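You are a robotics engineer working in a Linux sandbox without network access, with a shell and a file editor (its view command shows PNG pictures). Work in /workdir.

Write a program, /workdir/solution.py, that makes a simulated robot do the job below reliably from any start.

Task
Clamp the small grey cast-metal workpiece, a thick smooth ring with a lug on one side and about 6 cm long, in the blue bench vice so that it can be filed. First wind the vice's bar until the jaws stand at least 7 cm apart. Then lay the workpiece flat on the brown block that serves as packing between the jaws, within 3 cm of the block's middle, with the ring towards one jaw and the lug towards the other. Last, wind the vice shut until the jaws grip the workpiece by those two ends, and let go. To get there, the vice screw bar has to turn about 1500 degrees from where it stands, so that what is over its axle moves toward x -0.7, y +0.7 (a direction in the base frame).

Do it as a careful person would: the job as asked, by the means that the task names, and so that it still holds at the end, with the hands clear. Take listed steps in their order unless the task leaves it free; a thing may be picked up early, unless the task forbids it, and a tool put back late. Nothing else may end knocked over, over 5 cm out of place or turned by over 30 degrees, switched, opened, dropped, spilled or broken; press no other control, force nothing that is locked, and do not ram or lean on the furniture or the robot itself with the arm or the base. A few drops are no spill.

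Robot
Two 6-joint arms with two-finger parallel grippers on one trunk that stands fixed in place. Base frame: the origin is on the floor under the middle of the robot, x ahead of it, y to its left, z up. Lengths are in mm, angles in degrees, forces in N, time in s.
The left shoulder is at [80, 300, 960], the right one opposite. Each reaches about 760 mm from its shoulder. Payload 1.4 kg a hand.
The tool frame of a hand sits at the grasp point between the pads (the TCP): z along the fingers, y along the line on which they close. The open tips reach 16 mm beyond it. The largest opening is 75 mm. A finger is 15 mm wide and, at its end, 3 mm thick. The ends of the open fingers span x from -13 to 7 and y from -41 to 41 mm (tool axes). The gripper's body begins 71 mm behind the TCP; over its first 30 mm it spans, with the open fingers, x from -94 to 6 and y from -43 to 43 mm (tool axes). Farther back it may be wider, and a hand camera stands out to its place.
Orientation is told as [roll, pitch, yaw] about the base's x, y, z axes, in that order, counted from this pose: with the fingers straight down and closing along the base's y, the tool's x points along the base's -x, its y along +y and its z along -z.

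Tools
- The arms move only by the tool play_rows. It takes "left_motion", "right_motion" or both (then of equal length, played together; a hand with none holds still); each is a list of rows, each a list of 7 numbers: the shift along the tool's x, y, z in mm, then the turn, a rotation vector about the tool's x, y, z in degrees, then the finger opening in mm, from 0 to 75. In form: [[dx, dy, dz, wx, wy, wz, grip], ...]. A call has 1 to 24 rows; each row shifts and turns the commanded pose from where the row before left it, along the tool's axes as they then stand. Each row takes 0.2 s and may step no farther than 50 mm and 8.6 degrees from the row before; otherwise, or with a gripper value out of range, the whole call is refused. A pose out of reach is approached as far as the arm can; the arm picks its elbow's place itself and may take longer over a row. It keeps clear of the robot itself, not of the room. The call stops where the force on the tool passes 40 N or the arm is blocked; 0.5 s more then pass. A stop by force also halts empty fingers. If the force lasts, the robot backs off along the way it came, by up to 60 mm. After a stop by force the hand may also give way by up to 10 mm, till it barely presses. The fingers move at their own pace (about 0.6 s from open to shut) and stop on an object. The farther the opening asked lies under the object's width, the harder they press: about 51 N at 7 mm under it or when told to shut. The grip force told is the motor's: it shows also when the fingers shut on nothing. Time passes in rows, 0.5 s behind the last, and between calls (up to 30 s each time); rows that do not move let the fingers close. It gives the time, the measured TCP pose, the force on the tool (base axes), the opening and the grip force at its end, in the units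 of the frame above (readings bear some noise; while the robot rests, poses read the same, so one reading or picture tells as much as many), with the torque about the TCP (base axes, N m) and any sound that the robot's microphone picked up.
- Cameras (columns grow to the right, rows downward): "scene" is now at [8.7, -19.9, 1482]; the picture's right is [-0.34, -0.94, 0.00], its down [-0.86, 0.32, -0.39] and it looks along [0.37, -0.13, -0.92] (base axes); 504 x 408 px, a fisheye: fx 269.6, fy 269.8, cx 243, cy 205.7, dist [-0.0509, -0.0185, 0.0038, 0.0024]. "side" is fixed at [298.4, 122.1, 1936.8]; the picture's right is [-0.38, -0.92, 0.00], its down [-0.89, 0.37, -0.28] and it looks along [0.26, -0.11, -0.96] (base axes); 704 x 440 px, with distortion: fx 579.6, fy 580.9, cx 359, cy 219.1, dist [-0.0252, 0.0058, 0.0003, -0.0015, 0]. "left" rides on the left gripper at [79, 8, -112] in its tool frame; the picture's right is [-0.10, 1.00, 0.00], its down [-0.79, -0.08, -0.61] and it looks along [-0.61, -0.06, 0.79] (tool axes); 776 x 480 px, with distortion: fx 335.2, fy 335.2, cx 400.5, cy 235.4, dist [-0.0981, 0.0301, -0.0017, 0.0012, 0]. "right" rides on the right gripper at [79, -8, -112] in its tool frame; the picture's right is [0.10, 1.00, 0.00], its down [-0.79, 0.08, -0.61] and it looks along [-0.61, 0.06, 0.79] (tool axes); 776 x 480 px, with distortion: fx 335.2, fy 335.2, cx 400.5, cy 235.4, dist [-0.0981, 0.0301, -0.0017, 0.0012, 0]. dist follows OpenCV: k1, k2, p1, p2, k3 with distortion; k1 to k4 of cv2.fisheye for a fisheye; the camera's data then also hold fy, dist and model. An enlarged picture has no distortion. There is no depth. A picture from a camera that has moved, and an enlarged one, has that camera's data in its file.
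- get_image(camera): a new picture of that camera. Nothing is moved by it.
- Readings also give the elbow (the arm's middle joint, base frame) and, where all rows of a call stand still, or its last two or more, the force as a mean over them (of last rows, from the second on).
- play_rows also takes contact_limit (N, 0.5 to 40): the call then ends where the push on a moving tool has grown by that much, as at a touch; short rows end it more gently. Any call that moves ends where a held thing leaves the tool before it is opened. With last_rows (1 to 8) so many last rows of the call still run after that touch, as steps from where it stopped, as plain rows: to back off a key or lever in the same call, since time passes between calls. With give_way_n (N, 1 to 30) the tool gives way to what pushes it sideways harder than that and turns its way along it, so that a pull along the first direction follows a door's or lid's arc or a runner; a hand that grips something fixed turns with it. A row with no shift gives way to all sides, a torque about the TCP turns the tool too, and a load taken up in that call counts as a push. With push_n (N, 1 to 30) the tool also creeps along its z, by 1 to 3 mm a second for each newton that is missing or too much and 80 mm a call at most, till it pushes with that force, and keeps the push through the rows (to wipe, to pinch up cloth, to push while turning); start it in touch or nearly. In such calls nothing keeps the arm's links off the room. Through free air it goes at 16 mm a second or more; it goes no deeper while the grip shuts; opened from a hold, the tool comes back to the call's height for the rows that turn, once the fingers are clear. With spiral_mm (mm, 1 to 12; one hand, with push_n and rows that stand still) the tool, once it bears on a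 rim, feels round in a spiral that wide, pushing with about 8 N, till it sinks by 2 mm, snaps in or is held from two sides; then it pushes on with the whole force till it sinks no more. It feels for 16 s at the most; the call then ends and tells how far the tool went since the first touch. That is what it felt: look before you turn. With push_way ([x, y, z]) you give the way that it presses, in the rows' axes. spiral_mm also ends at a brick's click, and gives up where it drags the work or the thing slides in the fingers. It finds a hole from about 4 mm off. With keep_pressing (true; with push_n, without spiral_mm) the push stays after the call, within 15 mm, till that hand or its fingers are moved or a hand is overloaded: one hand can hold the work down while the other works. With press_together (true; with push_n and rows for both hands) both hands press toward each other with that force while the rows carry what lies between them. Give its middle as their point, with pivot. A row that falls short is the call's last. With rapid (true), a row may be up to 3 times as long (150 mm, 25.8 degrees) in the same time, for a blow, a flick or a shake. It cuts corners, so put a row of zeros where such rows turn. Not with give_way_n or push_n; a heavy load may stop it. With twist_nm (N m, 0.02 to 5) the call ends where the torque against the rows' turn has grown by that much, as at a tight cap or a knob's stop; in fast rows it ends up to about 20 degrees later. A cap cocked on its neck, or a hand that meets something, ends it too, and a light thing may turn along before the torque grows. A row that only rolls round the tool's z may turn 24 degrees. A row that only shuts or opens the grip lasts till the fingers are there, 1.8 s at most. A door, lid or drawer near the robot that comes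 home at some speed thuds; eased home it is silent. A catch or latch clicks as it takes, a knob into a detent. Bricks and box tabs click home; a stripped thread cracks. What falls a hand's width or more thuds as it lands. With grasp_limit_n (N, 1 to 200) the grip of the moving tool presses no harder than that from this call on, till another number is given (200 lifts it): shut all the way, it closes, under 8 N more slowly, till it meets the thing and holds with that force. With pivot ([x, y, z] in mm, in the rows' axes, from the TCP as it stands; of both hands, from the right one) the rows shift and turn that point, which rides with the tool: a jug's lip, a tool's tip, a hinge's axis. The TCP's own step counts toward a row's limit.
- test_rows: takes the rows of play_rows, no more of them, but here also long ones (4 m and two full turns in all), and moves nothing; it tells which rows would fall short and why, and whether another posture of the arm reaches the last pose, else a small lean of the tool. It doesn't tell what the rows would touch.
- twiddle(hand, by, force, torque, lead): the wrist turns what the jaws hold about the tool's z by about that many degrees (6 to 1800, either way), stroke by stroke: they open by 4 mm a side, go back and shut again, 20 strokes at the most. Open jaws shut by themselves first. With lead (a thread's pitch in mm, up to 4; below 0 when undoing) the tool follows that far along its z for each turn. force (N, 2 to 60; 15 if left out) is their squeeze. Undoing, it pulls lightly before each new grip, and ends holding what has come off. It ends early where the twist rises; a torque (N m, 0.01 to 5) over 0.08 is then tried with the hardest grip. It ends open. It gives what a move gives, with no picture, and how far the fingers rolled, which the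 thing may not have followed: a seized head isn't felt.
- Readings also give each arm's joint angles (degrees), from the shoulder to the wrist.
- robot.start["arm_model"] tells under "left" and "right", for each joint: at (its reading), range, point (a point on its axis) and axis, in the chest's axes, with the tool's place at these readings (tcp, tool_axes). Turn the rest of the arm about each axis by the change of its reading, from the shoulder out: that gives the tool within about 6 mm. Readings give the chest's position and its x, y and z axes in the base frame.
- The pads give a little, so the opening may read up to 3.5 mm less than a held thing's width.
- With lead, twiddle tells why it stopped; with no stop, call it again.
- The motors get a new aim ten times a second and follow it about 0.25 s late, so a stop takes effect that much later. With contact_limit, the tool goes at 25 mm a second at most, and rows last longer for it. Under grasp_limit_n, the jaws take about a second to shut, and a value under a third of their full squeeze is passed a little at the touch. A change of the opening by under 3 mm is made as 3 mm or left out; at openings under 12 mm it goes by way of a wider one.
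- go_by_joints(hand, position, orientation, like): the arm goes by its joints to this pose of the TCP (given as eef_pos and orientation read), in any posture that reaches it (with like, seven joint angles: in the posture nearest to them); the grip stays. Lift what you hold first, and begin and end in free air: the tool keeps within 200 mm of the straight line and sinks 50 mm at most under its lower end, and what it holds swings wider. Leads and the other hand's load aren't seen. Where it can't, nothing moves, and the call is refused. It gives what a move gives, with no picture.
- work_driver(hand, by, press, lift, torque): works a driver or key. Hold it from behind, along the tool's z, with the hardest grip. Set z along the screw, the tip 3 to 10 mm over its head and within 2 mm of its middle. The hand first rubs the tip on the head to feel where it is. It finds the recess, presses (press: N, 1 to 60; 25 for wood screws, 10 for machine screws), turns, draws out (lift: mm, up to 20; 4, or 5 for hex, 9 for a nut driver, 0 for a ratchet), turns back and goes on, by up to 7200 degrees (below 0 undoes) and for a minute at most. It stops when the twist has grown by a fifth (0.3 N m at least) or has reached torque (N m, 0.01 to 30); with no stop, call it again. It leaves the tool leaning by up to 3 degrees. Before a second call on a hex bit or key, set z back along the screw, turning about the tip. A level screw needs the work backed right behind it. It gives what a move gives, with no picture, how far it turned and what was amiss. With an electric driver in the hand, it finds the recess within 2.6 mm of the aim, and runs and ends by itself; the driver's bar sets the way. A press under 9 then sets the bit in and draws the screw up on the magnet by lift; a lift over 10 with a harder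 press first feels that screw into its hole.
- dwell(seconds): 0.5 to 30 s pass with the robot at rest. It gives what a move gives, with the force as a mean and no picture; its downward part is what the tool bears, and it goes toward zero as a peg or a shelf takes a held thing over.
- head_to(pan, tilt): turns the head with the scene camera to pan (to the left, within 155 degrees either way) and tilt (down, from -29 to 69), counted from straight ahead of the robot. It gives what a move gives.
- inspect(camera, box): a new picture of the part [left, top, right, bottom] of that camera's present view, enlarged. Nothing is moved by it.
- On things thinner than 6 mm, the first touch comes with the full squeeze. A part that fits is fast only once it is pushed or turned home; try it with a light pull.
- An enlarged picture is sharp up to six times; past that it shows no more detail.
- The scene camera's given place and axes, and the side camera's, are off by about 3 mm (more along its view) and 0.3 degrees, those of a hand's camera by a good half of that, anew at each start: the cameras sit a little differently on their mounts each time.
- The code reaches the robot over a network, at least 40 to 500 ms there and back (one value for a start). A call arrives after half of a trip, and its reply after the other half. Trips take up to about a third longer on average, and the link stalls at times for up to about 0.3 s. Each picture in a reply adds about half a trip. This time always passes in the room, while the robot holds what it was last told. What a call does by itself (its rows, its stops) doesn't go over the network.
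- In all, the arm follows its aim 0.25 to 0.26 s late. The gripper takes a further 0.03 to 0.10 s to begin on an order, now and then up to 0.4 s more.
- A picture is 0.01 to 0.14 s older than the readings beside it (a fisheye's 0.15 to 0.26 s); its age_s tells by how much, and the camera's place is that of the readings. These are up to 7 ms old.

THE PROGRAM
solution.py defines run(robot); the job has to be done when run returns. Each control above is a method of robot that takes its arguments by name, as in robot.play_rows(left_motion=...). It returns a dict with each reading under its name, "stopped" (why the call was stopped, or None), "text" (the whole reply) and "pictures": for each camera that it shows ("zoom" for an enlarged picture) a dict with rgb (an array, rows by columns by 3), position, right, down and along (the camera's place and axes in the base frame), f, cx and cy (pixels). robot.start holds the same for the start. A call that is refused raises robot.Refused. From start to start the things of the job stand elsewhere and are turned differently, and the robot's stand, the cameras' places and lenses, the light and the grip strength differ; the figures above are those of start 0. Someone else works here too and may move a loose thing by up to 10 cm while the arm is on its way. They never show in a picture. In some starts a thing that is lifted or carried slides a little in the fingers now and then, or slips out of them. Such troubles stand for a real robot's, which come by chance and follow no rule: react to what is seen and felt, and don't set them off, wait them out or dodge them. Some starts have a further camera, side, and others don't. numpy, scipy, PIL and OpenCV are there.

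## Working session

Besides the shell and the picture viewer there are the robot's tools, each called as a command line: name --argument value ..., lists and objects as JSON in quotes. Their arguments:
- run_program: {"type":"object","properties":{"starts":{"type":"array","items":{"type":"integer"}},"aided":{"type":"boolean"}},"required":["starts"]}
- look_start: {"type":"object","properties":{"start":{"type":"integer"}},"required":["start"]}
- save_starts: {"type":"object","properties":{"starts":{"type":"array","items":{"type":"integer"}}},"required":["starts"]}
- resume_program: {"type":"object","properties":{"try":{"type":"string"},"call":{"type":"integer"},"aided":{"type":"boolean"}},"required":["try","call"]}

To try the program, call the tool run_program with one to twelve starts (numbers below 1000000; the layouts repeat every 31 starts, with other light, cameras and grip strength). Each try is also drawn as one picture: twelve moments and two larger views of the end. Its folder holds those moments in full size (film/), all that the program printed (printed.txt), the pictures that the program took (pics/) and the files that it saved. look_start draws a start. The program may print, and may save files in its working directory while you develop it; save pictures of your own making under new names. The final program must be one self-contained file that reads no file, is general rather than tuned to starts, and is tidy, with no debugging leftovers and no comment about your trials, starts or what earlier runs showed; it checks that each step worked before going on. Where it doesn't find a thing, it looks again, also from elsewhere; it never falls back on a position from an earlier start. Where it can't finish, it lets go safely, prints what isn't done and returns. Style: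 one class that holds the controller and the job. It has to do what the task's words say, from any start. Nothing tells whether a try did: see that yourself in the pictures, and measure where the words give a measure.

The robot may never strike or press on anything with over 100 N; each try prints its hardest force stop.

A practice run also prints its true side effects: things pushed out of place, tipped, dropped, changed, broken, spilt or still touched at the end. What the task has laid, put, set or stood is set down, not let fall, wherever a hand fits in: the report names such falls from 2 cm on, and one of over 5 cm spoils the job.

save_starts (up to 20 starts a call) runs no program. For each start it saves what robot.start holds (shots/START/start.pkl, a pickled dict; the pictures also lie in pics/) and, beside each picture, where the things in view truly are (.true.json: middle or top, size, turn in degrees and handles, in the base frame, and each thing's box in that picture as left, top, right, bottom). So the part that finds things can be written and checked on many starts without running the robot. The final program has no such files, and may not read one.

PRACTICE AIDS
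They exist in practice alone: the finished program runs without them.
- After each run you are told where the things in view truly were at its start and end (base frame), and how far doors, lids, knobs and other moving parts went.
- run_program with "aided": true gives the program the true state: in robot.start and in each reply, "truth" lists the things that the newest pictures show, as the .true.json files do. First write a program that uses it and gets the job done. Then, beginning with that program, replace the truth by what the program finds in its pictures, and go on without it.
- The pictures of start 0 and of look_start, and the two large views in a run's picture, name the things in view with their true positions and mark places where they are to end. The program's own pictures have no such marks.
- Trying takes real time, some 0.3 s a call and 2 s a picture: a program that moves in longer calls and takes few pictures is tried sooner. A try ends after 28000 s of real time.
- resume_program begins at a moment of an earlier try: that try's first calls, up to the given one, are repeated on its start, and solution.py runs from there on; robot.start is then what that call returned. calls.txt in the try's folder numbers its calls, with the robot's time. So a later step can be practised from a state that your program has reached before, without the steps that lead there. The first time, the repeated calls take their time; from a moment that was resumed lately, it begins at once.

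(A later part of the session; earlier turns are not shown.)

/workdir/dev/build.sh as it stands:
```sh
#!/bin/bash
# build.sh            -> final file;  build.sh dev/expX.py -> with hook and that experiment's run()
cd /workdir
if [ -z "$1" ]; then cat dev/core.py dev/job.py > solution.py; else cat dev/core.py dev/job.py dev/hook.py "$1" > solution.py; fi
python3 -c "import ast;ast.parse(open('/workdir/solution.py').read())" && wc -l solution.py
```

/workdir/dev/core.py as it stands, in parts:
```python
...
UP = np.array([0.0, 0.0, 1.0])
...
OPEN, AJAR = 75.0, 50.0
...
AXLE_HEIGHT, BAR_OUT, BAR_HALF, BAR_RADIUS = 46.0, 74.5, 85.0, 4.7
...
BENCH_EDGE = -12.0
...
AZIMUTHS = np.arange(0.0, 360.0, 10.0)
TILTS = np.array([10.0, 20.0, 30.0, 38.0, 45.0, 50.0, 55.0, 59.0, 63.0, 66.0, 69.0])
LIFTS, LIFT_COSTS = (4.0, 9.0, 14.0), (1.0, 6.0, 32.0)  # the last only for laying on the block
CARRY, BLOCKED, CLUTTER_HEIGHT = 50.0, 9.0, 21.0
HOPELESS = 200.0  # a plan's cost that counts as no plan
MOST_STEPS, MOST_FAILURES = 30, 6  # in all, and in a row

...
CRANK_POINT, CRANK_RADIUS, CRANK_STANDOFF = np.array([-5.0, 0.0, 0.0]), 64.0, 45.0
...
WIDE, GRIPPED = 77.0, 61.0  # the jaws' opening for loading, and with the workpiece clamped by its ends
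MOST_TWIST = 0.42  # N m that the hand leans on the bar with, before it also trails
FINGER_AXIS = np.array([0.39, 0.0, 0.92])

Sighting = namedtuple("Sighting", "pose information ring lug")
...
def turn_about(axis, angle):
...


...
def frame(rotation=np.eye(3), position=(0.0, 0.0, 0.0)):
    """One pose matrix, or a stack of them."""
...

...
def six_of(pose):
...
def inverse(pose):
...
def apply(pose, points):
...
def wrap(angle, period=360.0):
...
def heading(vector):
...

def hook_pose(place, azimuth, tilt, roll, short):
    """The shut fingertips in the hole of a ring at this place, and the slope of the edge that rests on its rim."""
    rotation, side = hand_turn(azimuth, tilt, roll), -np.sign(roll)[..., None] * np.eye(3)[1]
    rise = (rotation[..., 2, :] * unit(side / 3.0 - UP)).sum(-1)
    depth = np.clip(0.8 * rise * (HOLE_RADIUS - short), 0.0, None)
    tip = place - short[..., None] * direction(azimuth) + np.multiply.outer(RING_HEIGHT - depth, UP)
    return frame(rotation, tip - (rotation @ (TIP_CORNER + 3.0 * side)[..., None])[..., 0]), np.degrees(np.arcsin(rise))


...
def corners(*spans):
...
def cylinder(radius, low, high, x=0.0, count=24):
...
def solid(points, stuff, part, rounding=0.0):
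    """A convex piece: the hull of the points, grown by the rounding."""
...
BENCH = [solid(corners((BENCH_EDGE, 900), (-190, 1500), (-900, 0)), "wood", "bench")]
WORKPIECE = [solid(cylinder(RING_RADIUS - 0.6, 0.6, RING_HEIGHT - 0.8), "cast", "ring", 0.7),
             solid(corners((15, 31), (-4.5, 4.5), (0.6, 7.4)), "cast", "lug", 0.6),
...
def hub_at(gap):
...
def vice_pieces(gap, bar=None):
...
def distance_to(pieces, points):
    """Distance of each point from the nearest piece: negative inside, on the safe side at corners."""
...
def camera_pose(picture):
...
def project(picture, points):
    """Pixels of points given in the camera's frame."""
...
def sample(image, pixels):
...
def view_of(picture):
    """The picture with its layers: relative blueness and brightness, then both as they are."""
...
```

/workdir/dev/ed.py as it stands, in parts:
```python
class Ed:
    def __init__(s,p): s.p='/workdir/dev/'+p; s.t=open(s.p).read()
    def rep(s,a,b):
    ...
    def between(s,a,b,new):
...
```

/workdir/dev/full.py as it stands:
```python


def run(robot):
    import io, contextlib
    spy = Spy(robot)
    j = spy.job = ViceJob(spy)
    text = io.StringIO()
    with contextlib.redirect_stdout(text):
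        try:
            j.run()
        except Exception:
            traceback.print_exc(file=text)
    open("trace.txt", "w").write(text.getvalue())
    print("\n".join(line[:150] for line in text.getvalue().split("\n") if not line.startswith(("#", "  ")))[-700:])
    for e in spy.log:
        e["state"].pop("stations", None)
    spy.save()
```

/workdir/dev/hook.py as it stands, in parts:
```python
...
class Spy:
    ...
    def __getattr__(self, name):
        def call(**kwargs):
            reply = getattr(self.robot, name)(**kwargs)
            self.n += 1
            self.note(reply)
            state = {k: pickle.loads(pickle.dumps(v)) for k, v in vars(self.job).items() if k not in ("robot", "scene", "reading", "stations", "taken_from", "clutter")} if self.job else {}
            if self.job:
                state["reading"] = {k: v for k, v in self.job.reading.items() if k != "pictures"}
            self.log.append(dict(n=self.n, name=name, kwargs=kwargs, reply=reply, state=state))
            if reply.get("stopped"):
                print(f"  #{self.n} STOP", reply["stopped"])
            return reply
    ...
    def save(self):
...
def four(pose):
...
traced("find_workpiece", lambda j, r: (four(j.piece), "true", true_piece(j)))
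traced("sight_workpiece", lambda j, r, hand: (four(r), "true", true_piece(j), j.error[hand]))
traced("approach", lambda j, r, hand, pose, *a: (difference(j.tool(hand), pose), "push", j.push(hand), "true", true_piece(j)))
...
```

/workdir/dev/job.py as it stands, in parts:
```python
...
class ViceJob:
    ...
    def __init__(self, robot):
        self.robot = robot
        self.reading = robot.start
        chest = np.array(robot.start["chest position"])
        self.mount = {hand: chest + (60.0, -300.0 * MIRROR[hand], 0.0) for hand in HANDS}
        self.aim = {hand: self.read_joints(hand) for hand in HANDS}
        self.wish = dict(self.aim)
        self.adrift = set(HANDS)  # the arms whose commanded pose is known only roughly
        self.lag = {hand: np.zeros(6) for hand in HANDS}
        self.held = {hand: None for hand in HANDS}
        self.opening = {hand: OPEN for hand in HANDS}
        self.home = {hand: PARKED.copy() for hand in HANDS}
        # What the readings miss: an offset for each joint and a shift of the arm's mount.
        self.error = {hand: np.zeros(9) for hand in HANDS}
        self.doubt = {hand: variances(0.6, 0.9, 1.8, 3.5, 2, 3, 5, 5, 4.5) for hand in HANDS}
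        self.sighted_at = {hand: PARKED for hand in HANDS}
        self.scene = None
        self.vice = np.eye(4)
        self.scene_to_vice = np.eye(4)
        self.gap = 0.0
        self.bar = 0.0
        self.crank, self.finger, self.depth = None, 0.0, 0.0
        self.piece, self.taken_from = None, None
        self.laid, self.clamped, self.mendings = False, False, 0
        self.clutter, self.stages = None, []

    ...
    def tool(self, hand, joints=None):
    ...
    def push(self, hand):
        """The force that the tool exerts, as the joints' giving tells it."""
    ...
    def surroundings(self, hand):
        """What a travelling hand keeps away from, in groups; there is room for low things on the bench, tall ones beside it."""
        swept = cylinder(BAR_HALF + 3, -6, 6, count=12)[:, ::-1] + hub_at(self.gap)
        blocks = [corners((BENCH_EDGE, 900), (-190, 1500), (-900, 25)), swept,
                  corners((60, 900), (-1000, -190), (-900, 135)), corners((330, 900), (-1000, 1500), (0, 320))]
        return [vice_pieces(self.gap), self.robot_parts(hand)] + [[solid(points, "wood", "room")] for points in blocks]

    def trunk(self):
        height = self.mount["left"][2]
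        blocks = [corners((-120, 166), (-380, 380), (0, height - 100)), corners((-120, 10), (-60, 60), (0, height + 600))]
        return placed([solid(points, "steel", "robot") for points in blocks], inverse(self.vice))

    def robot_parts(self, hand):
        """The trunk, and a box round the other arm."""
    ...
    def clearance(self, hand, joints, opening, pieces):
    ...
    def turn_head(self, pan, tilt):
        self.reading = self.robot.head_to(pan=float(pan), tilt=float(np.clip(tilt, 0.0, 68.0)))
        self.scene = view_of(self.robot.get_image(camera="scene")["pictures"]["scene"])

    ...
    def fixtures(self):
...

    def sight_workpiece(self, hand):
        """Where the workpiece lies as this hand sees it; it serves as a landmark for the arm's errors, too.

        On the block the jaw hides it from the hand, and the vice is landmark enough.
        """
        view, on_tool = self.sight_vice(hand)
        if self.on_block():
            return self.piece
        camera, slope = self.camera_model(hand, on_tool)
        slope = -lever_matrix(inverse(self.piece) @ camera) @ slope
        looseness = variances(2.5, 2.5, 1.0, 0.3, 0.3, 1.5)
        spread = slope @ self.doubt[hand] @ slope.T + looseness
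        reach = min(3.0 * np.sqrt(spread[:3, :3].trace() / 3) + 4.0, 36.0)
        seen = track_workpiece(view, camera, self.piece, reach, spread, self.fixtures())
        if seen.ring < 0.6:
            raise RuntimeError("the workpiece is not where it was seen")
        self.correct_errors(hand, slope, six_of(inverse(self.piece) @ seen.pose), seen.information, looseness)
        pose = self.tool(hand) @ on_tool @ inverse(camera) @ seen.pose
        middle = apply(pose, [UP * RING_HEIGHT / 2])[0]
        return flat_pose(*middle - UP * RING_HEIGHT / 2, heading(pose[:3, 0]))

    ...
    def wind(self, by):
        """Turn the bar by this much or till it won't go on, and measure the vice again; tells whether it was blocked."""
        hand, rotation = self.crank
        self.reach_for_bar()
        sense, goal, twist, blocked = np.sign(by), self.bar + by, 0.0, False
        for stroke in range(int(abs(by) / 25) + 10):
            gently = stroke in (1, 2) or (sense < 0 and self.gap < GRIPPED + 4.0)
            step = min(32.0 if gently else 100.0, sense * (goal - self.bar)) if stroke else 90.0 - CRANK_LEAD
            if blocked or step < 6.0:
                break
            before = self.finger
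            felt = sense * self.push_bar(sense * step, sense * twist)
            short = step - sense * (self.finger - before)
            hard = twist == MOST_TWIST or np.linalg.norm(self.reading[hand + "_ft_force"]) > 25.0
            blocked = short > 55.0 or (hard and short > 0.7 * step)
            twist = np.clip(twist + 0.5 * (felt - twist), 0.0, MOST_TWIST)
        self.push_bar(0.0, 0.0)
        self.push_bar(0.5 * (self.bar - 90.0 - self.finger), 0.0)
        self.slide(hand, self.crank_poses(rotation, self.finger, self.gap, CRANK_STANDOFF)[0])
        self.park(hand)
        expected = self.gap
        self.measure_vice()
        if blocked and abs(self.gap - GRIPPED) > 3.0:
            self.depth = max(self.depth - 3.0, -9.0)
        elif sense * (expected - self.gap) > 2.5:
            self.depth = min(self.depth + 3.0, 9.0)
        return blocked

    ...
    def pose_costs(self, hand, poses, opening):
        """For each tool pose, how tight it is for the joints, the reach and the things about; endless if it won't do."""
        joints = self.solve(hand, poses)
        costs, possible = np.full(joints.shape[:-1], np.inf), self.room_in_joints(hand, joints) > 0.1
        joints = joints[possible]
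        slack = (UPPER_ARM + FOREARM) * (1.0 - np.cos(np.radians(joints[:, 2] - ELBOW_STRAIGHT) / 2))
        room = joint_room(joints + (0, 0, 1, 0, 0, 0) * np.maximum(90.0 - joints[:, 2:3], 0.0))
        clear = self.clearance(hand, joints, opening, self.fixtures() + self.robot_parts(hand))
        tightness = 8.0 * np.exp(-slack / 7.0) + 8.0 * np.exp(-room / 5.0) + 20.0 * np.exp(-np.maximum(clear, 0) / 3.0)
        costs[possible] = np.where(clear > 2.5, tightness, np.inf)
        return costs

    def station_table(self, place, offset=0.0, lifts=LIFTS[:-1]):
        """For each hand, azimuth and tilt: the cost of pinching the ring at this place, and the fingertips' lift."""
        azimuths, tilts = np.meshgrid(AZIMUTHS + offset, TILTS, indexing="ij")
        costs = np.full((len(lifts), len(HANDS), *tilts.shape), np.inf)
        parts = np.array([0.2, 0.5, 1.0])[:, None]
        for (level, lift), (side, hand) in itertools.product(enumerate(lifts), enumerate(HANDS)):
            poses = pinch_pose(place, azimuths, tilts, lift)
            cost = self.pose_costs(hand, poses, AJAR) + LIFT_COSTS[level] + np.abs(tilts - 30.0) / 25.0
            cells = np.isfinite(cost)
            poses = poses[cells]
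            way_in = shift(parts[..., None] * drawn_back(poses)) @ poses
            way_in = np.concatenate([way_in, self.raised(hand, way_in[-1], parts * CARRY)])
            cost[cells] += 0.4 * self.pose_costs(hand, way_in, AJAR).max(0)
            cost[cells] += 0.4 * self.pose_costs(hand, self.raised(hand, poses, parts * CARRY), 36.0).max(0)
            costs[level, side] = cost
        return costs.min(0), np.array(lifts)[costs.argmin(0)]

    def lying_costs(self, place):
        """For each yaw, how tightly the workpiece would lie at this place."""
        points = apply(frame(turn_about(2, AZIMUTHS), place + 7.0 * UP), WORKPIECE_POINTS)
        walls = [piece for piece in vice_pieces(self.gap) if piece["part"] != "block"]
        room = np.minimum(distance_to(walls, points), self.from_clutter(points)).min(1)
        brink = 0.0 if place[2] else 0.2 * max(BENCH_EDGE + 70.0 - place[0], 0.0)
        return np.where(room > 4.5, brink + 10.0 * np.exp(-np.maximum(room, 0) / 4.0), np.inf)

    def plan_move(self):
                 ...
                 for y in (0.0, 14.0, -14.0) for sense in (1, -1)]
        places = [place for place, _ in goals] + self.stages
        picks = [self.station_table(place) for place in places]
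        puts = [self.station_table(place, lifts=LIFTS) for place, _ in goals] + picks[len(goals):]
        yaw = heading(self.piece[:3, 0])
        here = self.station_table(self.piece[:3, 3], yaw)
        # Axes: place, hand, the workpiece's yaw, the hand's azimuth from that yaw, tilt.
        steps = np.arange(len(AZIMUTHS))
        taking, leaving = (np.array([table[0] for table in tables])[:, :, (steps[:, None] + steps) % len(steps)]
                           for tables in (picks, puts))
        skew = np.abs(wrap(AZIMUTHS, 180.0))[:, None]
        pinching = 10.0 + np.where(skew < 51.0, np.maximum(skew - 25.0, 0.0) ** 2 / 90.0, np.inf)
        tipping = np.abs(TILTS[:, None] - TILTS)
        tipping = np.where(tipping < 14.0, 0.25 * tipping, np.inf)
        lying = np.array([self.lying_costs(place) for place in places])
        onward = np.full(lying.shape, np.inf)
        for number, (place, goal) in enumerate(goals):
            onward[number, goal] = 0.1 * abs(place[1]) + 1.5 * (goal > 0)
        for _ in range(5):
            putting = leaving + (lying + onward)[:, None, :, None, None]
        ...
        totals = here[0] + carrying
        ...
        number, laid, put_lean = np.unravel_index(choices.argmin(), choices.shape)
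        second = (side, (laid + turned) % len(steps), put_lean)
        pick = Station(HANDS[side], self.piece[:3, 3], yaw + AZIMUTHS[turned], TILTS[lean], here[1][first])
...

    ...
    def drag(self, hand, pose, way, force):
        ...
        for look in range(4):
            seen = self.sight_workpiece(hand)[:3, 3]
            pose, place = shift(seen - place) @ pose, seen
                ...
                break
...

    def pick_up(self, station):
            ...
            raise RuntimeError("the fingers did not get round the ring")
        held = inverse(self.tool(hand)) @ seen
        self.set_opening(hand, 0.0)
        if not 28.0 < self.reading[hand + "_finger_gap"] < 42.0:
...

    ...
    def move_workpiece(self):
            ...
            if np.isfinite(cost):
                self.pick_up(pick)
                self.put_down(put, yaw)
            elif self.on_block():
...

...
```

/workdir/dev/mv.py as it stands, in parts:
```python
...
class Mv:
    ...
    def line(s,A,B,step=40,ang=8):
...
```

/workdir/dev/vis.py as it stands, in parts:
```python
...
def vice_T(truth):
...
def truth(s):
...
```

```bash
cd /workdir/dev; cat > /tmp/e1.py <<'EOF'
import sys; sys.path.insert(0,'/workdir/dev')
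from ed import Ed
c=Ed('core.py')
c.rep('''WORKPIECE = [solid(cylinder(RING''','''BEYOND_BENCH = [solid(corners((60, 900), (-1000, -190), (-900, 135)), "wood", "room"),
                solid(corners((330, 900), (-1000, 1500), (0, 320)), "wood", "room")]
WORKPIECE = [solid(cylinder(RING''')
c.rep('''CARRY, BLOCKED, CLUTTER_HEIGHT = 50.0, 9.0, 21.0
''','''CARRY, BLOCKED, CLUTTER_HEIGHT = 50.0, 9.0, 21.0
MOST_SKEW = 38.0  # a workpiece that lies more askew to the fingers is turned by them as they shut
''')
c.rep('''MOST_TWIST = 0.42  # N m that the hand leans on the bar with, before it also trails
''','''MOST_TWIST = 0.42  # N m that the hand leans on the bar with, before it also trails
RUBBING = 5.5  # N along the screw that tell of fingertips on the jaw's casting
''')
j=Ed('job.py')
j.rep('''        self.piece, self.taken_from = None, None
''','''        self.piece, self.taken_from, self.tried = None, None, []
''')
j.between('''        swept = cylinder(BAR_HALF''','''    def trunk(self):''','''        swept = cylinder(BAR_HALF + 3, -6, 6, count=12)[:, ::-1] + hub_at(self.gap)
        blocks = [solid(points, "wood", "room") for points in (swept, corners((BENCH_EDGE, 900), (-190, 1500), (-900, 25)))]
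        return [vice_pieces(self.gap), self.robot_parts(hand)] + [[block] for block in blocks + BEYOND_BENCH]

''')
j.rep('''self.clearance(hand, joints, opening, self.fixtures() + self.robot_parts(hand))''','''self.clearance(hand, joints, opening, self.fixtures() + BEYOND_BENCH + self.robot_parts(hand))''')
j.rep('''    def sight_workpiece(self, hand):''','''    def sight_workpiece(self, hand, least=0.6):''')
j.rep('''        if seen.ring < 0.6:''','''        if seen.ring < least:''')
j.rep('''seen = self.sight_workpiece(hand)[:3, 3]''','''seen = self.sight_workpiece(hand, 0.4 if look else 0.6)[:3, 3]''')
j.rep('''        """For each hand, azimuth and tilt: the cost of pinching the ring at this place, and the fingertips' lift."""
''','''        """For each hand, azimuth and tilt: the cost of pinching the ring at this place, and the fingertips' lift.

        A grip costs the more the oftener it has been used there, so that no vain move is made over and over.
        """
''')
j.rep('''            cost = self.pose_costs(hand, poses, AJAR) + LIFT_COSTS[level] + np.abs(tilts - 30.0) / 25.0
''','''            used = sum(np.abs(wrap(azimuths - old.azimuth)) < 15.0 for old in self.tried
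                       if old.hand == hand and np.linalg.norm(old.place - place) < 35.0)
            cost = self.pose_costs(hand, poses, AJAR) + LIFT_COSTS[level] + np.abs(tilts - 30.0) / 25.0 + 3.0 * used**2
''')
j.rep('''0.2 * max(BENCH_EDGE + 70.0 - place[0], 0.0)''','''0.2 * (70.0 + distance_to(BENCH, place - 70.0 * UP))''')
j.between('''        taking, leaving = (np.array''','''        tipping = np.abs(TILTS[:, None] - TILTS)''','''        kept = steps - np.round(turned_by_pinch(AZIMUTHS) / AZIMUTHS[1]).astype(int)
        taking, leaving = (np.array([table[0] for table in tables])[:, :, (steps[:, None] + skews) % len(steps)]
                           for tables, skews in ((picks, steps), (puts, kept)))
        skew = np.abs(wrap(AZIMUTHS, 180.0))[:, None]
        pinching = 10.0 + np.where(skew < 51.0, np.maximum(skew - 25.0, 0.0) ** 2 / 90.0, np.inf)
''')
j.rep('''second = (side, (laid + turned) % len(steps), put_lean)''','''second = (side, (laid + kept[turned]) % len(steps), put_lean)''')
j.rep('''        held = inverse(self.tool(hand)) @ seen
''','''        seen = seen @ frame(turn_about(2, turned_by_pinch(station.azimuth - heading(seen[:3, 0]))))
        held = inverse(self.tool(hand)) @ seen
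''')
j.rep('''                self.pick_up(pick)
''','''                self.tried += [pick, put]
                self.pick_up(pick)
''')
c.rep('''def hook_pose(''','''def turned_by_pinch(skew):
    """How far the fingers turn the workpiece as they shut, when the hand's azimuth lies this far from its yaw."""
    skew = wrap(skew, 180.0)
    return skew - np.clip(skew, -MOST_SKEW, MOST_SKEW)


def hook_pose(''')
j.rep('''            twist = np.clip(twist + 0.5''','''            if short < 20.0 and self.push(hand)[0] > RUBBING + 600.0 * twist / CRANK_RADIUS:
                self.depth = max(self.depth - 1.5, -6.0)
            twist = np.clip(twist + 0.5''')
c.save();j.save()
h=Ed('hook.py');h.rep('"taken_from", ','"taken_from", "tried", ');h.rep('lambda j, r, hand: (four(r)','lambda j, r, hand, *a: (four(r)');h.save()
EOF
cat ed.py; cp core.py /tmp/core0.py; cp job.py /tmp/job0.py; python3 /tmp/e1.py; diff /tmp/job0.py job.py | head -120; cat t_routes.py; cat t_plan.py
```

```text
class Ed:
    def __init__(s,p): s.p='/workdir/dev/'+p; s.t=open(s.p).read()
    def rep(s,a,b):
        assert s.t.count(a)==1,(s.t.count(a),a); s.t=s.t.replace(a,b); return s
    def between(s,a,b,new):
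        i=s.t.index(a); k=s.t.index(b,i) if b else len(s.t); s.t=s.t[:i]+new+s.t[k:]; return s
    def save(s): open(s.p,'w').write(s.t)
30c30
<         self.piece, self.taken_from = None, None
---
>         self.piece, self.taken_from, self.tried = None, None, []
133,135c133,134
<         blocks = [corners((BENCH_EDGE, 900), (-190, 1500), (-900, 25)), swept,
<                   corners((60, 900), (-1000, -190), (-900, 135)), corners((330, 900), (-1000, 1500), (0, 320))]
<         return [vice_pieces(self.gap), self.robot_parts(hand)] + [[solid(points, "wood", "room")] for points in blocks]
---
>         blocks = [solid(points, "wood", "room") for points in (swept, corners((BENCH_EDGE, 900), (-190, 1500), (-900, 25)))]
>         return [vice_pieces(self.gap), self.robot_parts(hand)] + [[block] for block in blocks + BEYOND_BENCH]
372c371
<     def sight_workpiece(self, hand):
---
>     def sight_workpiece(self, hand, least=0.6):
386c385
<         if seen.ring < 0.6:
---
>         if seen.ring < least:
530a530,531
>             if short < 20.0 and self.push(hand)[0] > RUBBING + 600.0 * twist / CRANK_RADIUS:
>                 self.depth = max(self.depth - 1.5, -6.0)
566c567
<         clear = self.clearance(hand, joints, opening, self.fixtures() + self.robot_parts(hand))
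---
>         clear = self.clearance(hand, joints, opening, self.fixtures() + BEYOND_BENCH + self.robot_parts(hand))
572c573,576
<         """For each hand, azimuth and tilt: the cost of pinching the ring at this place, and the fingertips' lift."""
---
>         """For each hand, azimuth and tilt: the cost of pinching the ring at this place, and the fingertips' lift.
> 
>         A grip costs the more the oftener it has been used there, so that no vain move is made over and over.
>         """
578c582,584
<             cost = self.pose_costs(hand, poses, AJAR) + LIFT_COSTS[level] + np.abs(tilts - 30.0) / 25.0
---
>             used = sum(np.abs(wrap(azimuths - old.azimuth)) < 15.0 for old in self.tried
>                        if old.hand == hand and np.linalg.norm(old.place - place) < 35.0)
>             cost = self.pose_costs(hand, poses, AJAR) + LIFT_COSTS[level] + np.abs(tilts - 30.0) / 25.0 + 3.0 * used**2
593c599
<         brink = 0.0 if place[2] else 0.2 * max(BENCH_EDGE + 70.0 - place[0], 0.0)
---
>         brink = 0.0 if place[2] else 0.2 * (70.0 + distance_to(BENCH, place - 70.0 * UP))
611,612c617,619
<         taking, leaving = (np.array([table[0] for table in tables])[:, :, (steps[:, None] + steps) % len(steps)]
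<                            for tables in (picks, puts))
---
>         kept = steps - np.round(turned_by_pinch(AZIMUTHS) / AZIMUTHS[1]).astype(int)
>         taking, leaving = (np.array([table[0] for table in tables])[:, :, (steps[:, None] + skews) % len(steps)]
>                            for tables, skews in ((picks, steps), (puts, kept)))
629c636
<         second = (side, (laid + turned) % len(steps), put_lean)
---
>         second = (side, (laid + kept[turned]) % len(steps), put_lean)
686c693
<             seen = self.sight_workpiece(hand)[:3, 3]
---
>             seen = self.sight_workpiece(hand, 0.4 if look else 0.6)[:3, 3]
713a721
>         seen = seen @ frame(turn_about(2, turned_by_pinch(station.azimuth - heading(seen[:3, 0]))))
770a779
>                 self.tried += [pick, put]
from t_plan import *
def ideal(j):
    def move(hand,path,speed=40,opening=None,rest=0):
        q=np.atleast_2d(path)[-1];j.wish[hand]=j.aim[hand]=q
        a=q*(MIRROR[hand],1,1,1,MIRROR[hand],MIRROR[hand])+(0,0,0,0,90,0)
        j.reading[hand+'_joint angles']=[a[0],a[1],0,*a[2:]]
    j.move=move;j.adrift=set();j.notes=[]
    plain=j.route
    def route(hand,goal):
        t=time.process_time()
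        try: way=plain(hand,goal)
        except RuntimeError: j.notes.append('NOWAY');return goal[None]
        t=time.process_time()-t
        way2=np.vstack([j.target(hand),way]);G=j.surroundings(hand);ends=way2[[0,-1]]
        re=j.clearances(hand,ends,j.opening[hand],G)
        leg=np.vstack([np.linspace(a,b,60) for a,b in zip(way2,way2[1:])])
        fe=np.linalg.norm(forward(leg)[:,None,:3,3]-forward(ends)[:,:3,3],axis=2)
        need=np.minimum((re[:,None]-3+.2*fe).min(-1),TRAVEL_ROOM);c=j.clearances(hand,leg,j.opening[hand],G)
        cr=need-c;g=cr.max(1).argmax()
        j.notes.append('%s%d'%(hand[0],len(way))+('e%.0f'%re[0,1] if re[0,1]<15 else '')+(':%.0f(g%d %.0f)'%(cr.max(),g,c[g,cr[g].argmax()]) if cr.max()>2 else '')+(' %.1fs'%t if t>1.5 else ''))
        return way
    j.route=route
def chain(s):
    j=prepared(s);ideal(j)
    for h in HANDS: j.move(h,PARKED);j.opening[h]=0.
    j.scene={'position':np.array([8.7,-19.9,1482])};j.clear_the_view()
    j.gap=50.;hand,rot=j.crank=j.plan_crank()
    j.swing_clear(OTHER[hand],j.body_balls(hand,j.solve(hand,j.crank_poses(rot,AZIMUTHS,WIDE,CRANK_STANDOFF)),0.)[0].reshape(-1,3),150.)
    iv=np.degrees(np.arctan2(*rot[1:,0]))
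    for gap in (50.,77.):
        j.gap=gap
        for a in (iv-50,iv+50): j.travel(hand,j.solve(hand,j.crank_poses(rot,a,gap,CRANK_STANDOFF)[0]))
        j.move(hand,j.solve(hand,j.crank_poses(rot,iv+gap*7,gap,CRANK_STANDOFF)[0]));j.park(hand)
    j.notes.append('|')
    for k in range(5):
        pick,put,yaw,cost,st=j.plan_move()
        if not np.isfinite(cost):
            try: hand,pose,way=j.plan_drag(st)
            except RuntimeError: j.notes.append('NODRAG');break
            j.opening[hand]=0.;j.notes.append('drag')
            j.travel(hand,j.solve(hand,shift(40*UP-70*unit(pose[:3,2]*(1,1,0)))@pose))
            j.move(hand,j.solve(hand,j.raised(hand,shift(way[-1])@pose,CARRY)));j.park(hand);j.piece=shift(way[-1])@j.piece;continue
        hand=pick.hand;pose=pinch_pose(*pick[1:]);j.opening[hand]=AJAR;j.notes.append('[%s>%s %.0f]'%(show(pick),show(put),cost))
        j.travel(hand,j.solve(hand,shift(drawn_back(pose))@pose))
        j.held[hand]=inverse(pose)@j.piece;j.opening[hand]=0.;j.move(hand,j.solve(hand,j.raised(hand,pose,CARRY)))
        pose=j.setting_pose(put,yaw);j.travel(hand,j.solve(hand,j.raised(hand,pose,CARRY)))
        j.held[hand]=None;j.opening[hand]=AJAR;j.move(hand,j.solve(hand,shift(drawn_back(pose))@pose));j.park(hand)
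        j.piece=flat_pose(*put.place,yaw)
        if put.place[2] and yaw%180==0: break
    print('L%d'%s,' '.join(' '.join(j.notes).split('|')[1].split()),'homes',j.home['left'][0],j.home['right'][0],flush=True)
if __name__=='__main__':
    for s in [int(a) for a in sys.argv[1:]] or range(31): chain(s)
from off import *
np.set_printoptions(precision=0,suppress=True,linewidth=200)
L=pickle.load(open('/workdir/runs/008_start4/log.pkl','rb'));e=L[-1]
ref=offline(4);vars(ref).update({k:v for k,v in e['state'].items() if k in('vice','scene_to_vice','gap','bar')})
v=view_of(e['reply']['pictures']['zoom'])
def prepared(s,gap=77.):
    j=offline(s);j.wish=dict(j.aim);j.gap=gap;j.bar=90.
    j.look_at=lambda *a:(dict(v,hidden=v['hidden'].copy()),ref.scene_to_vice@camera_pose(v))
    j.piece=inverse(ref.vice)@wp_T(truth(4));j.survey_bench()
    j.piece=inverse(j.vice)@wp_T(truth(s));j.piece[2,3]=0
    return j
def show(st): return '%s %s az%.0f t%.0f l%.0f'%(st.hand[0],st.place,wrap(st.azimuth),st.tilt,st.lift)
if __name__=='__main__':
  for s in [int(a) for a in sys.argv[1:]] or range(31):
    j=prepared(s);t=time.time();out=[]
    print(s,'yaw %.0f'%heading(j.piece[:3,0]),end=' ')
    for k in range(5):
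        pick,put,yaw,cost,st=j.plan_move()
        if k==0: print('best stage',j.stages[st.argmin()],st.min().round(),'%.1fs'%(time.time()-t))
        if not np.isfinite(cost):
            print('    none')
            if k: break
            j.piece=flat_pose(*j.stages[st.argmin()],heading(j.piece[:3,0]));continue
        print('    %.0f:'%cost,show(pick),'->',show(put),'yaw',yaw)
        j.piece=flat_pose(*put.place,yaw)
        if put.place[2] and yaw%180==0: break
```

```bash
cd /workdir/dev; export OMP_NUM_THREADS=1; python3 - <<'EOF'
from ed import Ed
j=Ed('job.py')
j.rep('''            if short < 20.0 and self.push(hand)[0] > RUBBING + 600.0 * twist / CRANK_RADIUS:
                self.depth = max(self.depth - 1.5, -6.0)
''','''            if short < 20.0 and self.depth > -6.0 and self.push(hand)[0] > RUBBING + 600.0 * twist / CRANK_RADIUS:
                self.depth -= 1.5
''')
j.save()
EOF
./build.sh /workdir/dev/full.py; nproc; cat off.py | head -20; (for k in 0 1 2 3; do python3 t_routes.py $(seq $k 4 30) > /tmp/r$k.txt 2>&1 & done; wait); cat /tmp/r[0-3].txt | sort -t L -k2 -n | cut -c1-330
```

```text
1723 solution.py
1
import sys,time;sys.path.insert(0,'/workdir/dev')
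exec(open('/workdir/dev/core.py').read()+open('/workdir/dev/job.py').read())
from vis import truth,vice_T,mont,pickle
from types import SimpleNamespace
def wp_T(tr):
    t=[t for t in tr if t['name']=='cast alloy bracket'][0]
    return flat_pose(*t['centre'][:2],t['foot_top_z'][0],t['yaw']+180)@shift((-10,0,0))
def offline(s):
    j=ViceJob(SimpleNamespace(start=pickle.load(open(f'/workdir/shots/{s}/start.pkl','rb'))))
    j.vice=vice_T(truth(s));j.gap=50.;j.bar=30.
    for h in HANDS: j.aim[h]=PARKED.copy();j.reading[h+"_joint angles"]=[0,-30,0,105,70,90,0]
    return j
L0 [l [168. 100. 0.] az-46 t50 l4>l [ 62. 172. 0.] az-120 t50 l4 53] l1 l2 l1 [r [ 62. 172. 0.] az10 t69 l4>r [-28. 0. 92.] az-10 t59 l9 32] r3:5(g2 30) r3e11:7(g0 28) r1 homes 20.0 0.0
L1 [l [ 27. 142. 0.] az-74 t45 l4>l [-48. 14. 92.] az0 t45 l4 25] l1 l3e6 l1 homes 0.0 -30.0
L2 [r [165. 80. 0.] az105 t50 l4>r [ 70. 140. 0.] az120 t55 l4 55] r2 r2e14 r1 [l [ 70. 140. 0.] az-30 t63 l4>l [-28. 0. 92.] az10 t50 l4 26] l1 l2e12 l1 homes 0.0 0.0
L3 [r [ 55. 121. 0.] az-23 t55 l4>r [-48. 0. 92.] az-10 t45 l9 40] r2 r3e10 r1 homes 0.0 -40.0
L4 drag l1 l1 [l [ 58. 196. 0.] az18 t50 l4>l [-28. 0. 92.] az-30 t50 l9 28] l1 l2e11 l1 homes 0.0 -20.0
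L5 drag l1 l1 drag l1 l1 [l [ 26. 200. 0.] az32 t55 l4>l [-28. 14. 92.] az-30 t55 l9 42] l1 l3e11 l1 homes 0.0 -10.0
L6 [l [ 35. 180. 0.] az-72 t55 l4>l [ 22. 172. 0.] az20 t55 l4 57] l1 l2 l1 [r [ 22. 172. 0.] az0 t55 l4>r [-48. 0. 92.] az0 t45 l4 27] r2 r2e11 r1 homes 0.0 -30.0
L7 [l [148. 83. 0.] az-29 t50 l4>l [ 46. 188. 0.] az-40 t50 l4 64] l1e15 l2 l1 [r [ 46. 188. 0.] az0 t63 l4>r [-48. 14. 92.] az0 t50 l9 39] r2 r3e13 r1 homes 20.0 0.0
L8 [l [106. 199. 0.] az-41 t55 l4>l [ 72. 182. 0.] az10 t55 l4 63] l1 l2 l1 [l [ 72. 182. 0.] az-30 t50 l4>l [-48. 14. 92.] az0 t50 l9 35] l1 l3e8 l1 homes 0.0 -20.0
L9 [l [ 70. 154. 0.] az3 t50 l4>l [-28. 0. 92.] az-30 t50 l9 28] l1 l2e11 l1 homes 0.0 -20.0
L10 [r [ 61. 193. 0.] az17 t59 l4>r [-28. 0. 92.] az10 t50 l4 28] r2 r3e12 r1 homes 0.0 -30.0
L11 [l [ 64. 147. 0.] az-8 t50 l4>l [ 72. 182. 0.] az-30 t50 l4 53] l1 l2 l1 [l [ 72. 182. 0.] az0 t50 l4>l [-48. 14. 92.] az0 t50 l9 35] l1 l3e8 l1 homes 0.0 -20.0
L12 [r [ 76. 147. 0.] az6 t45 l4>r [-28. 0. 92.] az-20 t38 l4 22] r2 r2e12:3(g0 27) r1 homes 0.0 -50.0
L13 [l [139. 185. 0.] az39 t30 l4>l [-28. 0. 92.] az-20 t30 l4 19] l1 l2e10 l1 homes 60.0 0.0
L14 [l [141. 162. 0.] az-26 t50 l4>l [ 70. 156. 0.] az-10 t50 l4 39] l1 l2 l1 [l [ 70. 156. 0.] az-50 t50 l4>l [-28. 0. 92.] az-10 t50 l4 21] l1 l3e11 l1 homes 0.0 -30.0
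L15 [l [176. 136. 0.] az12 t45 l4>l [-28. 0. 92.] az-40 t45 l4 27] l1 l3e11 l1 homes 60.0 0.0
L16 drag l1 l1 [l [ 58. 176. 0.] az-49 t63 l4>l [ 58. 176. 0.] az10 t63 l4 49] l1 l2 l1 [r [ 58. 176. 0.] az0 t55 l4>r [-28. 0. 92.] az30 t45 l4 28] r2 r2e12 r1 homes 0.0 -50.0
L17 drag l1 l1 [l [166. 143. 0.] az-52 t55 l4>l [ 56. 158. 0.] az-20 t55 l4 62] l1 l2 l1 [r [ 56. 158. 0.] az-20 t69 l4>r [-28. 14. 92.] az0 t63 l9 40] r2 r3e11 r1 homes 10.0 0.0
L18 [l [ 94. 201. 0.] az-8 t59 l4>l [-48. 14. 92.] az-10 t55 l14 63] l1 l3e14 l1 homes 0.0 -10.0
L19 [l [205. 164. 0.] az-39 t30 l4>l [-28. 0. 92.] az-20 t30 l4 19] l1 l3e10 l1 homes 60.0 0.0
L20 drag r2 r2 [r [ 22. 204. 0.] az35 t50 l4>r [-28. 0. 92.] az-30 t45 l4 25] r2 r3e12:10(g0 25) r1 homes 0.0 -50.0
L21 drag l1 l1 [l [ 62. 192. 0.] az29 t50 l4>l [-28. 14. 92.] az-40 t45 l4 36] l1 l3e11 l1 homes 0.0 -40.0
L22 [l [ 87. 129. 0.] az-49 t50 l4>l [-28. 14. 92.] az-10 t50 l4 25] l1 l3e10 l1 homes 0.0 -40.0
L23 drag l1 l1 [l [ 46. 194. 0.] az25 t45 l4>l [-48. 0. 92.] az0 t45 l4 24] l1 l2e6 l1 homes 0.0 0.0
L24 [l [113. 131. 0.] az-17 t63 l4>l [ 56. 158. 0.] az-40 t63 l4 64] l1 l1 l1 [r [ 56. 158. 0.] az0 t69 l4>r [-28. 14. 92.] az0 t63 l9 40] r2 r3e11:4(g0 30) r1 homes 10.0 0.0
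L25 [l [143. 218. 0.] az-24 t55 l4>l [-48. 14. 92.] az0 t50 l9 45] l1 l3e8 l1 homes 0.0 -20.0
L26 [l [114. 249. 0.] az-30 t55 l4>l [ 54. 172. 0.] az10 t55 l4 50] l1 l2 l1 [r [ 54. 172. 0.] az20 t55 l4>r [-48. 0. 92.] az0 t45 l4 28] r2 r2e11:7(g0 28) r1 homes 0.0 -30.0
L27 [l [ 56. 151. 0.] az7 t69 l4>l [ 38. 156. 0.] az-20 t69 l4 53] l1e8 l2 l1 [r [ 38. 156. 0.] az10 t66 l4>r [-28. 0. 92.] az0 t55 l4 28] r2e4 r4e11:5(g2 30) r1 homes 0.0 -30.0
L28 [r [145. 132. 0.] az85 t50 l4>r [194. 68. 0.] az80 t50 l4 86] r2 r2 r2 [r [194. 68. 0.] az70 t38 l4>r [-48. -14. 92.] az30 t30 l14 63] r1 r2e12 r1 homes 0.0 0.0
L29 drag l1 l1 [l [ 76. 210. 0.] az-8 t50 l4>l [-48. 14. 92.] az0 t50 l9 35] l1 l3e8 l1 homes 0.0 -20.0
L30 [l [ 76. 133. 0.] az-43 t59 l4>l [ 58. 176. 0.] az10 t59 l4 58] l1 l2 l1 [r [ 58. 176. 0.] az0 t55 l4>r [-28. 0. 92.] az30 t45 l4 28] r2 r2e12 r1 homes 0.0 -50.0
```

```bash
cd /workdir/dev; export OMP_NUM_THREADS=1; cat > t_cab.py <<'EOF'
from off import *
np.set_printoptions(precision=0,suppress=True,linewidth=200)
for s in (0,2,13,28,29,12):
    tr=truth(s);V=inverse(vice_T(tr));print('L',s,six_of(vice_T(tr)))
    for t in tr:
        p=t.get('centre') or t.get('pivot') or t.get('top')
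        if p is None: print(t);continue
        q=apply(V,[p])[0]
        if q[1]<-100: print('   ',t['name'],q,t.get('size'),t.get('foot_top_z'),{k:apply(V,[v])[0] for k,v in t.items() if k in('handle','pivot')}, [k for k in t])
EOF
python3 t_cab.py | cut -c1-250
```

```text
L 0 [649.  55. 868.   0.   0.  45.]
L 2 [479. -83. 868.   0.   0. -45.]
    red sorting tray [ 223. -400.  110.] [116.0, 116.0, 36.0] [960.0, 996.0] {} ['name', 'centre', 'size', 'yaw', 'tilt', 'foot_top_z']
    yellow sorting tray [ 223. -535.  110.] [116.0, 116.0, 36.0] [960.0, 996.0] {} ['name', 'centre', 'size', 'yaw', 'tilt', 'foot_top_z']
    degreaser spray bottle [ 423. -390.  204.] [99.0, 52.0, 225.0] [960.0, 1185.0] {} ['name', 'centre', 'size', 'yaw', 'tilt', 'foot_top_z']
    top tool cabinet drawer [ 220. -610.   -5.] None None {} ['name', 'centre', 'handles', 'moves', 'axis', 'now', 'shut_open']
    second tool cabinet drawer [ 220. -610. -113.] None None {} ['name', 'centre', 'handles', 'moves', 'axis', 'now', 'shut_open']
    degreaser spray bottle trigger [ 423. -359.  272.] None None {'pivot': array([ 423., -363.,  295.])} ['name', 'centre', 'handles', 'moves', 'axis', 'pivot', 'now', 'shut_open']
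L 13 [507. 338. 868.   0.   0.  45.]
    left steel cupboard door [-885. -590.   52.] None None {'pivot': array([-673., -581.,   52.])} ['name', 'centre', 'handles', 'moves', 'axis', 'pivot', 'now', 'shut_open']
L 28 [479. -83. 868.   0.   0. -45.]
    red sorting tray [ 223. -400.  110.] [116.0, 116.0, 36.0] [960.0, 996.0] {} ['name', 'centre', 'size', 'yaw', 'tilt', 'foot_top_z']
    yellow sorting tray [ 223. -535.  110.] [116.0, 116.0, 36.0] [960.0, 996.0] {} ['name', 'centre', 'size', 'yaw', 'tilt', 'foot_top_z']
    degreaser spray bottle [ 423. -390.  204.] [99.0, 52.0, 225.0] [960.0, 1185.0] {} ['name', 'centre', 'size', 'yaw', 'tilt', 'foot_top_z']
    top tool cabinet drawer [ 220. -610.   -5.] None None {} ['name', 'centre', 'handles', 'moves', 'axis', 'now', 'shut_open']
    second tool cabinet drawer [ 220. -610. -113.] None None {} ['name', 'centre', 'handles', 'moves', 'axis', 'now', 'shut_open']
    degreaser spray bottle trigger [ 423. -359.  272.] None None {'pivot': array([ 423., -363.,  295.])} ['name', 'centre', 'handles', 'moves', 'axis', 'pivot', 'now', 'shut_open']
L 29 [597. -70. 868.   0.   0.   0.]
L 12 [ 547. -170.  868.    0.    0.    0.]
```

```bash
cd /workdir/dev; export OMP_NUM_THREADS=1; cat > t_cab2.py <<'EOF'
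from off import *
from PIL import Image
np.set_printoptions(precision=0,suppress=True,linewidth=200)
L=pickle.load(open('/workdir/runs/034_start418/log.pkl','rb'))
e=[e for e in L if e['name']=='get_image' and e['kwargs']['camera']=='scene'][-1]
st=L[40]['state'];v=view_of(e['reply']['pictures']['scene']);cam=st['scene_to_vice']@camera_pose(v)
out=[]
for z in (92.,):
    span=np.arange(-450,451,1.)
    pts=np.stack([*np.meshgrid(200+span,-250+span),np.full((len(span),)*2,z)],-1)
    im=sample(v['rgb'],project(v,apply(inverse(cam),pts))).copy()
    for k in range(-200,651,50):
        c=int(k-200+450);cv2.line(im,(c,0),(c,900),(255,255,0),1) if k%100==0 else None;cv2.putText(im,str(k),(c,15),0,.4,(0,255,255))
    for k in range(-700,201,50):
        r=int(k+250+450);cv2.line(im,(0,r),(900,r),(255,255,0),1) if k%100==0 else None;cv2.putText(im,str(k),(0,r),0,.4,(0,255,255))
    out.append(im)
Image.fromarray(np.hstack(out)).save('/workdir/v/cab.png')
EOF
python3 t_cab2.py
```

```text
(no output)
```

View /workdir/v/cab.png

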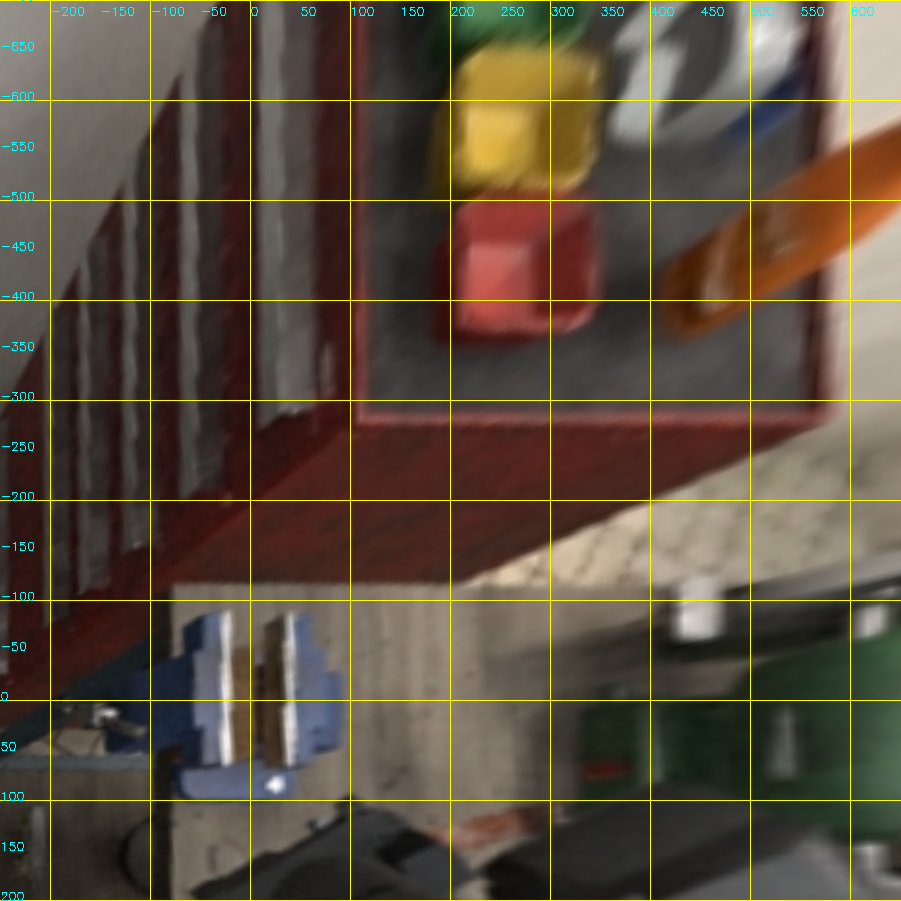

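```bash
cd /workdir/dev; export OMP_NUM_THREADS=1; python3 - <<'EOF'
from ed import Ed
Ed('core.py').rep('corners((60, 900), (-1000, -190), (-900, 135))','corners((75, 900), (-1000, -255), (-900, 135))').save()
EOF
./build.sh /workdir/dev/full.py; python3 t_routes.py 28 2 12 27 | cut -c1-330
```

```text
1723 solution.py
L28 [r [145. 132. 0.] az85 t50 l4>r [194. 68. 0.] az80 t50 l4 86] r1 r2 r1 [r [194. 68. 0.] az70 t38 l4>r [-48. -14. 92.] az30 t30 l14 63] r1 r2e12 r1 homes 0.0 0.0
L2 [r [165. 80. 0.] az105 t50 l4>r [ 70. 140. 0.] az120 t55 l4 55] r2 r2e14 r1 [l [ 70. 140. 0.] az-30 t63 l4>l [-28. 0. 92.] az10 t50 l4 26] l1 l2e12 l1 homes 0.0 0.0
L12 [r [ 76. 147. 0.] az6 t45 l4>r [-28. 0. 92.] az-20 t38 l4 22] r2 r2e12:3(g0 27) r1 homes 0.0 -50.0
L27 [l [ 56. 151. 0.] az7 t69 l4>l [ 38. 156. 0.] az-20 t69 l4 53] l1e8 l2 l1 [r [ 38. 156. 0.] az10 t66 l4>r [-28. 0. 92.] az0 t55 l4 28] r2e4 r4e11:5(g2 30) r1 homes 0.0 -30.0
```

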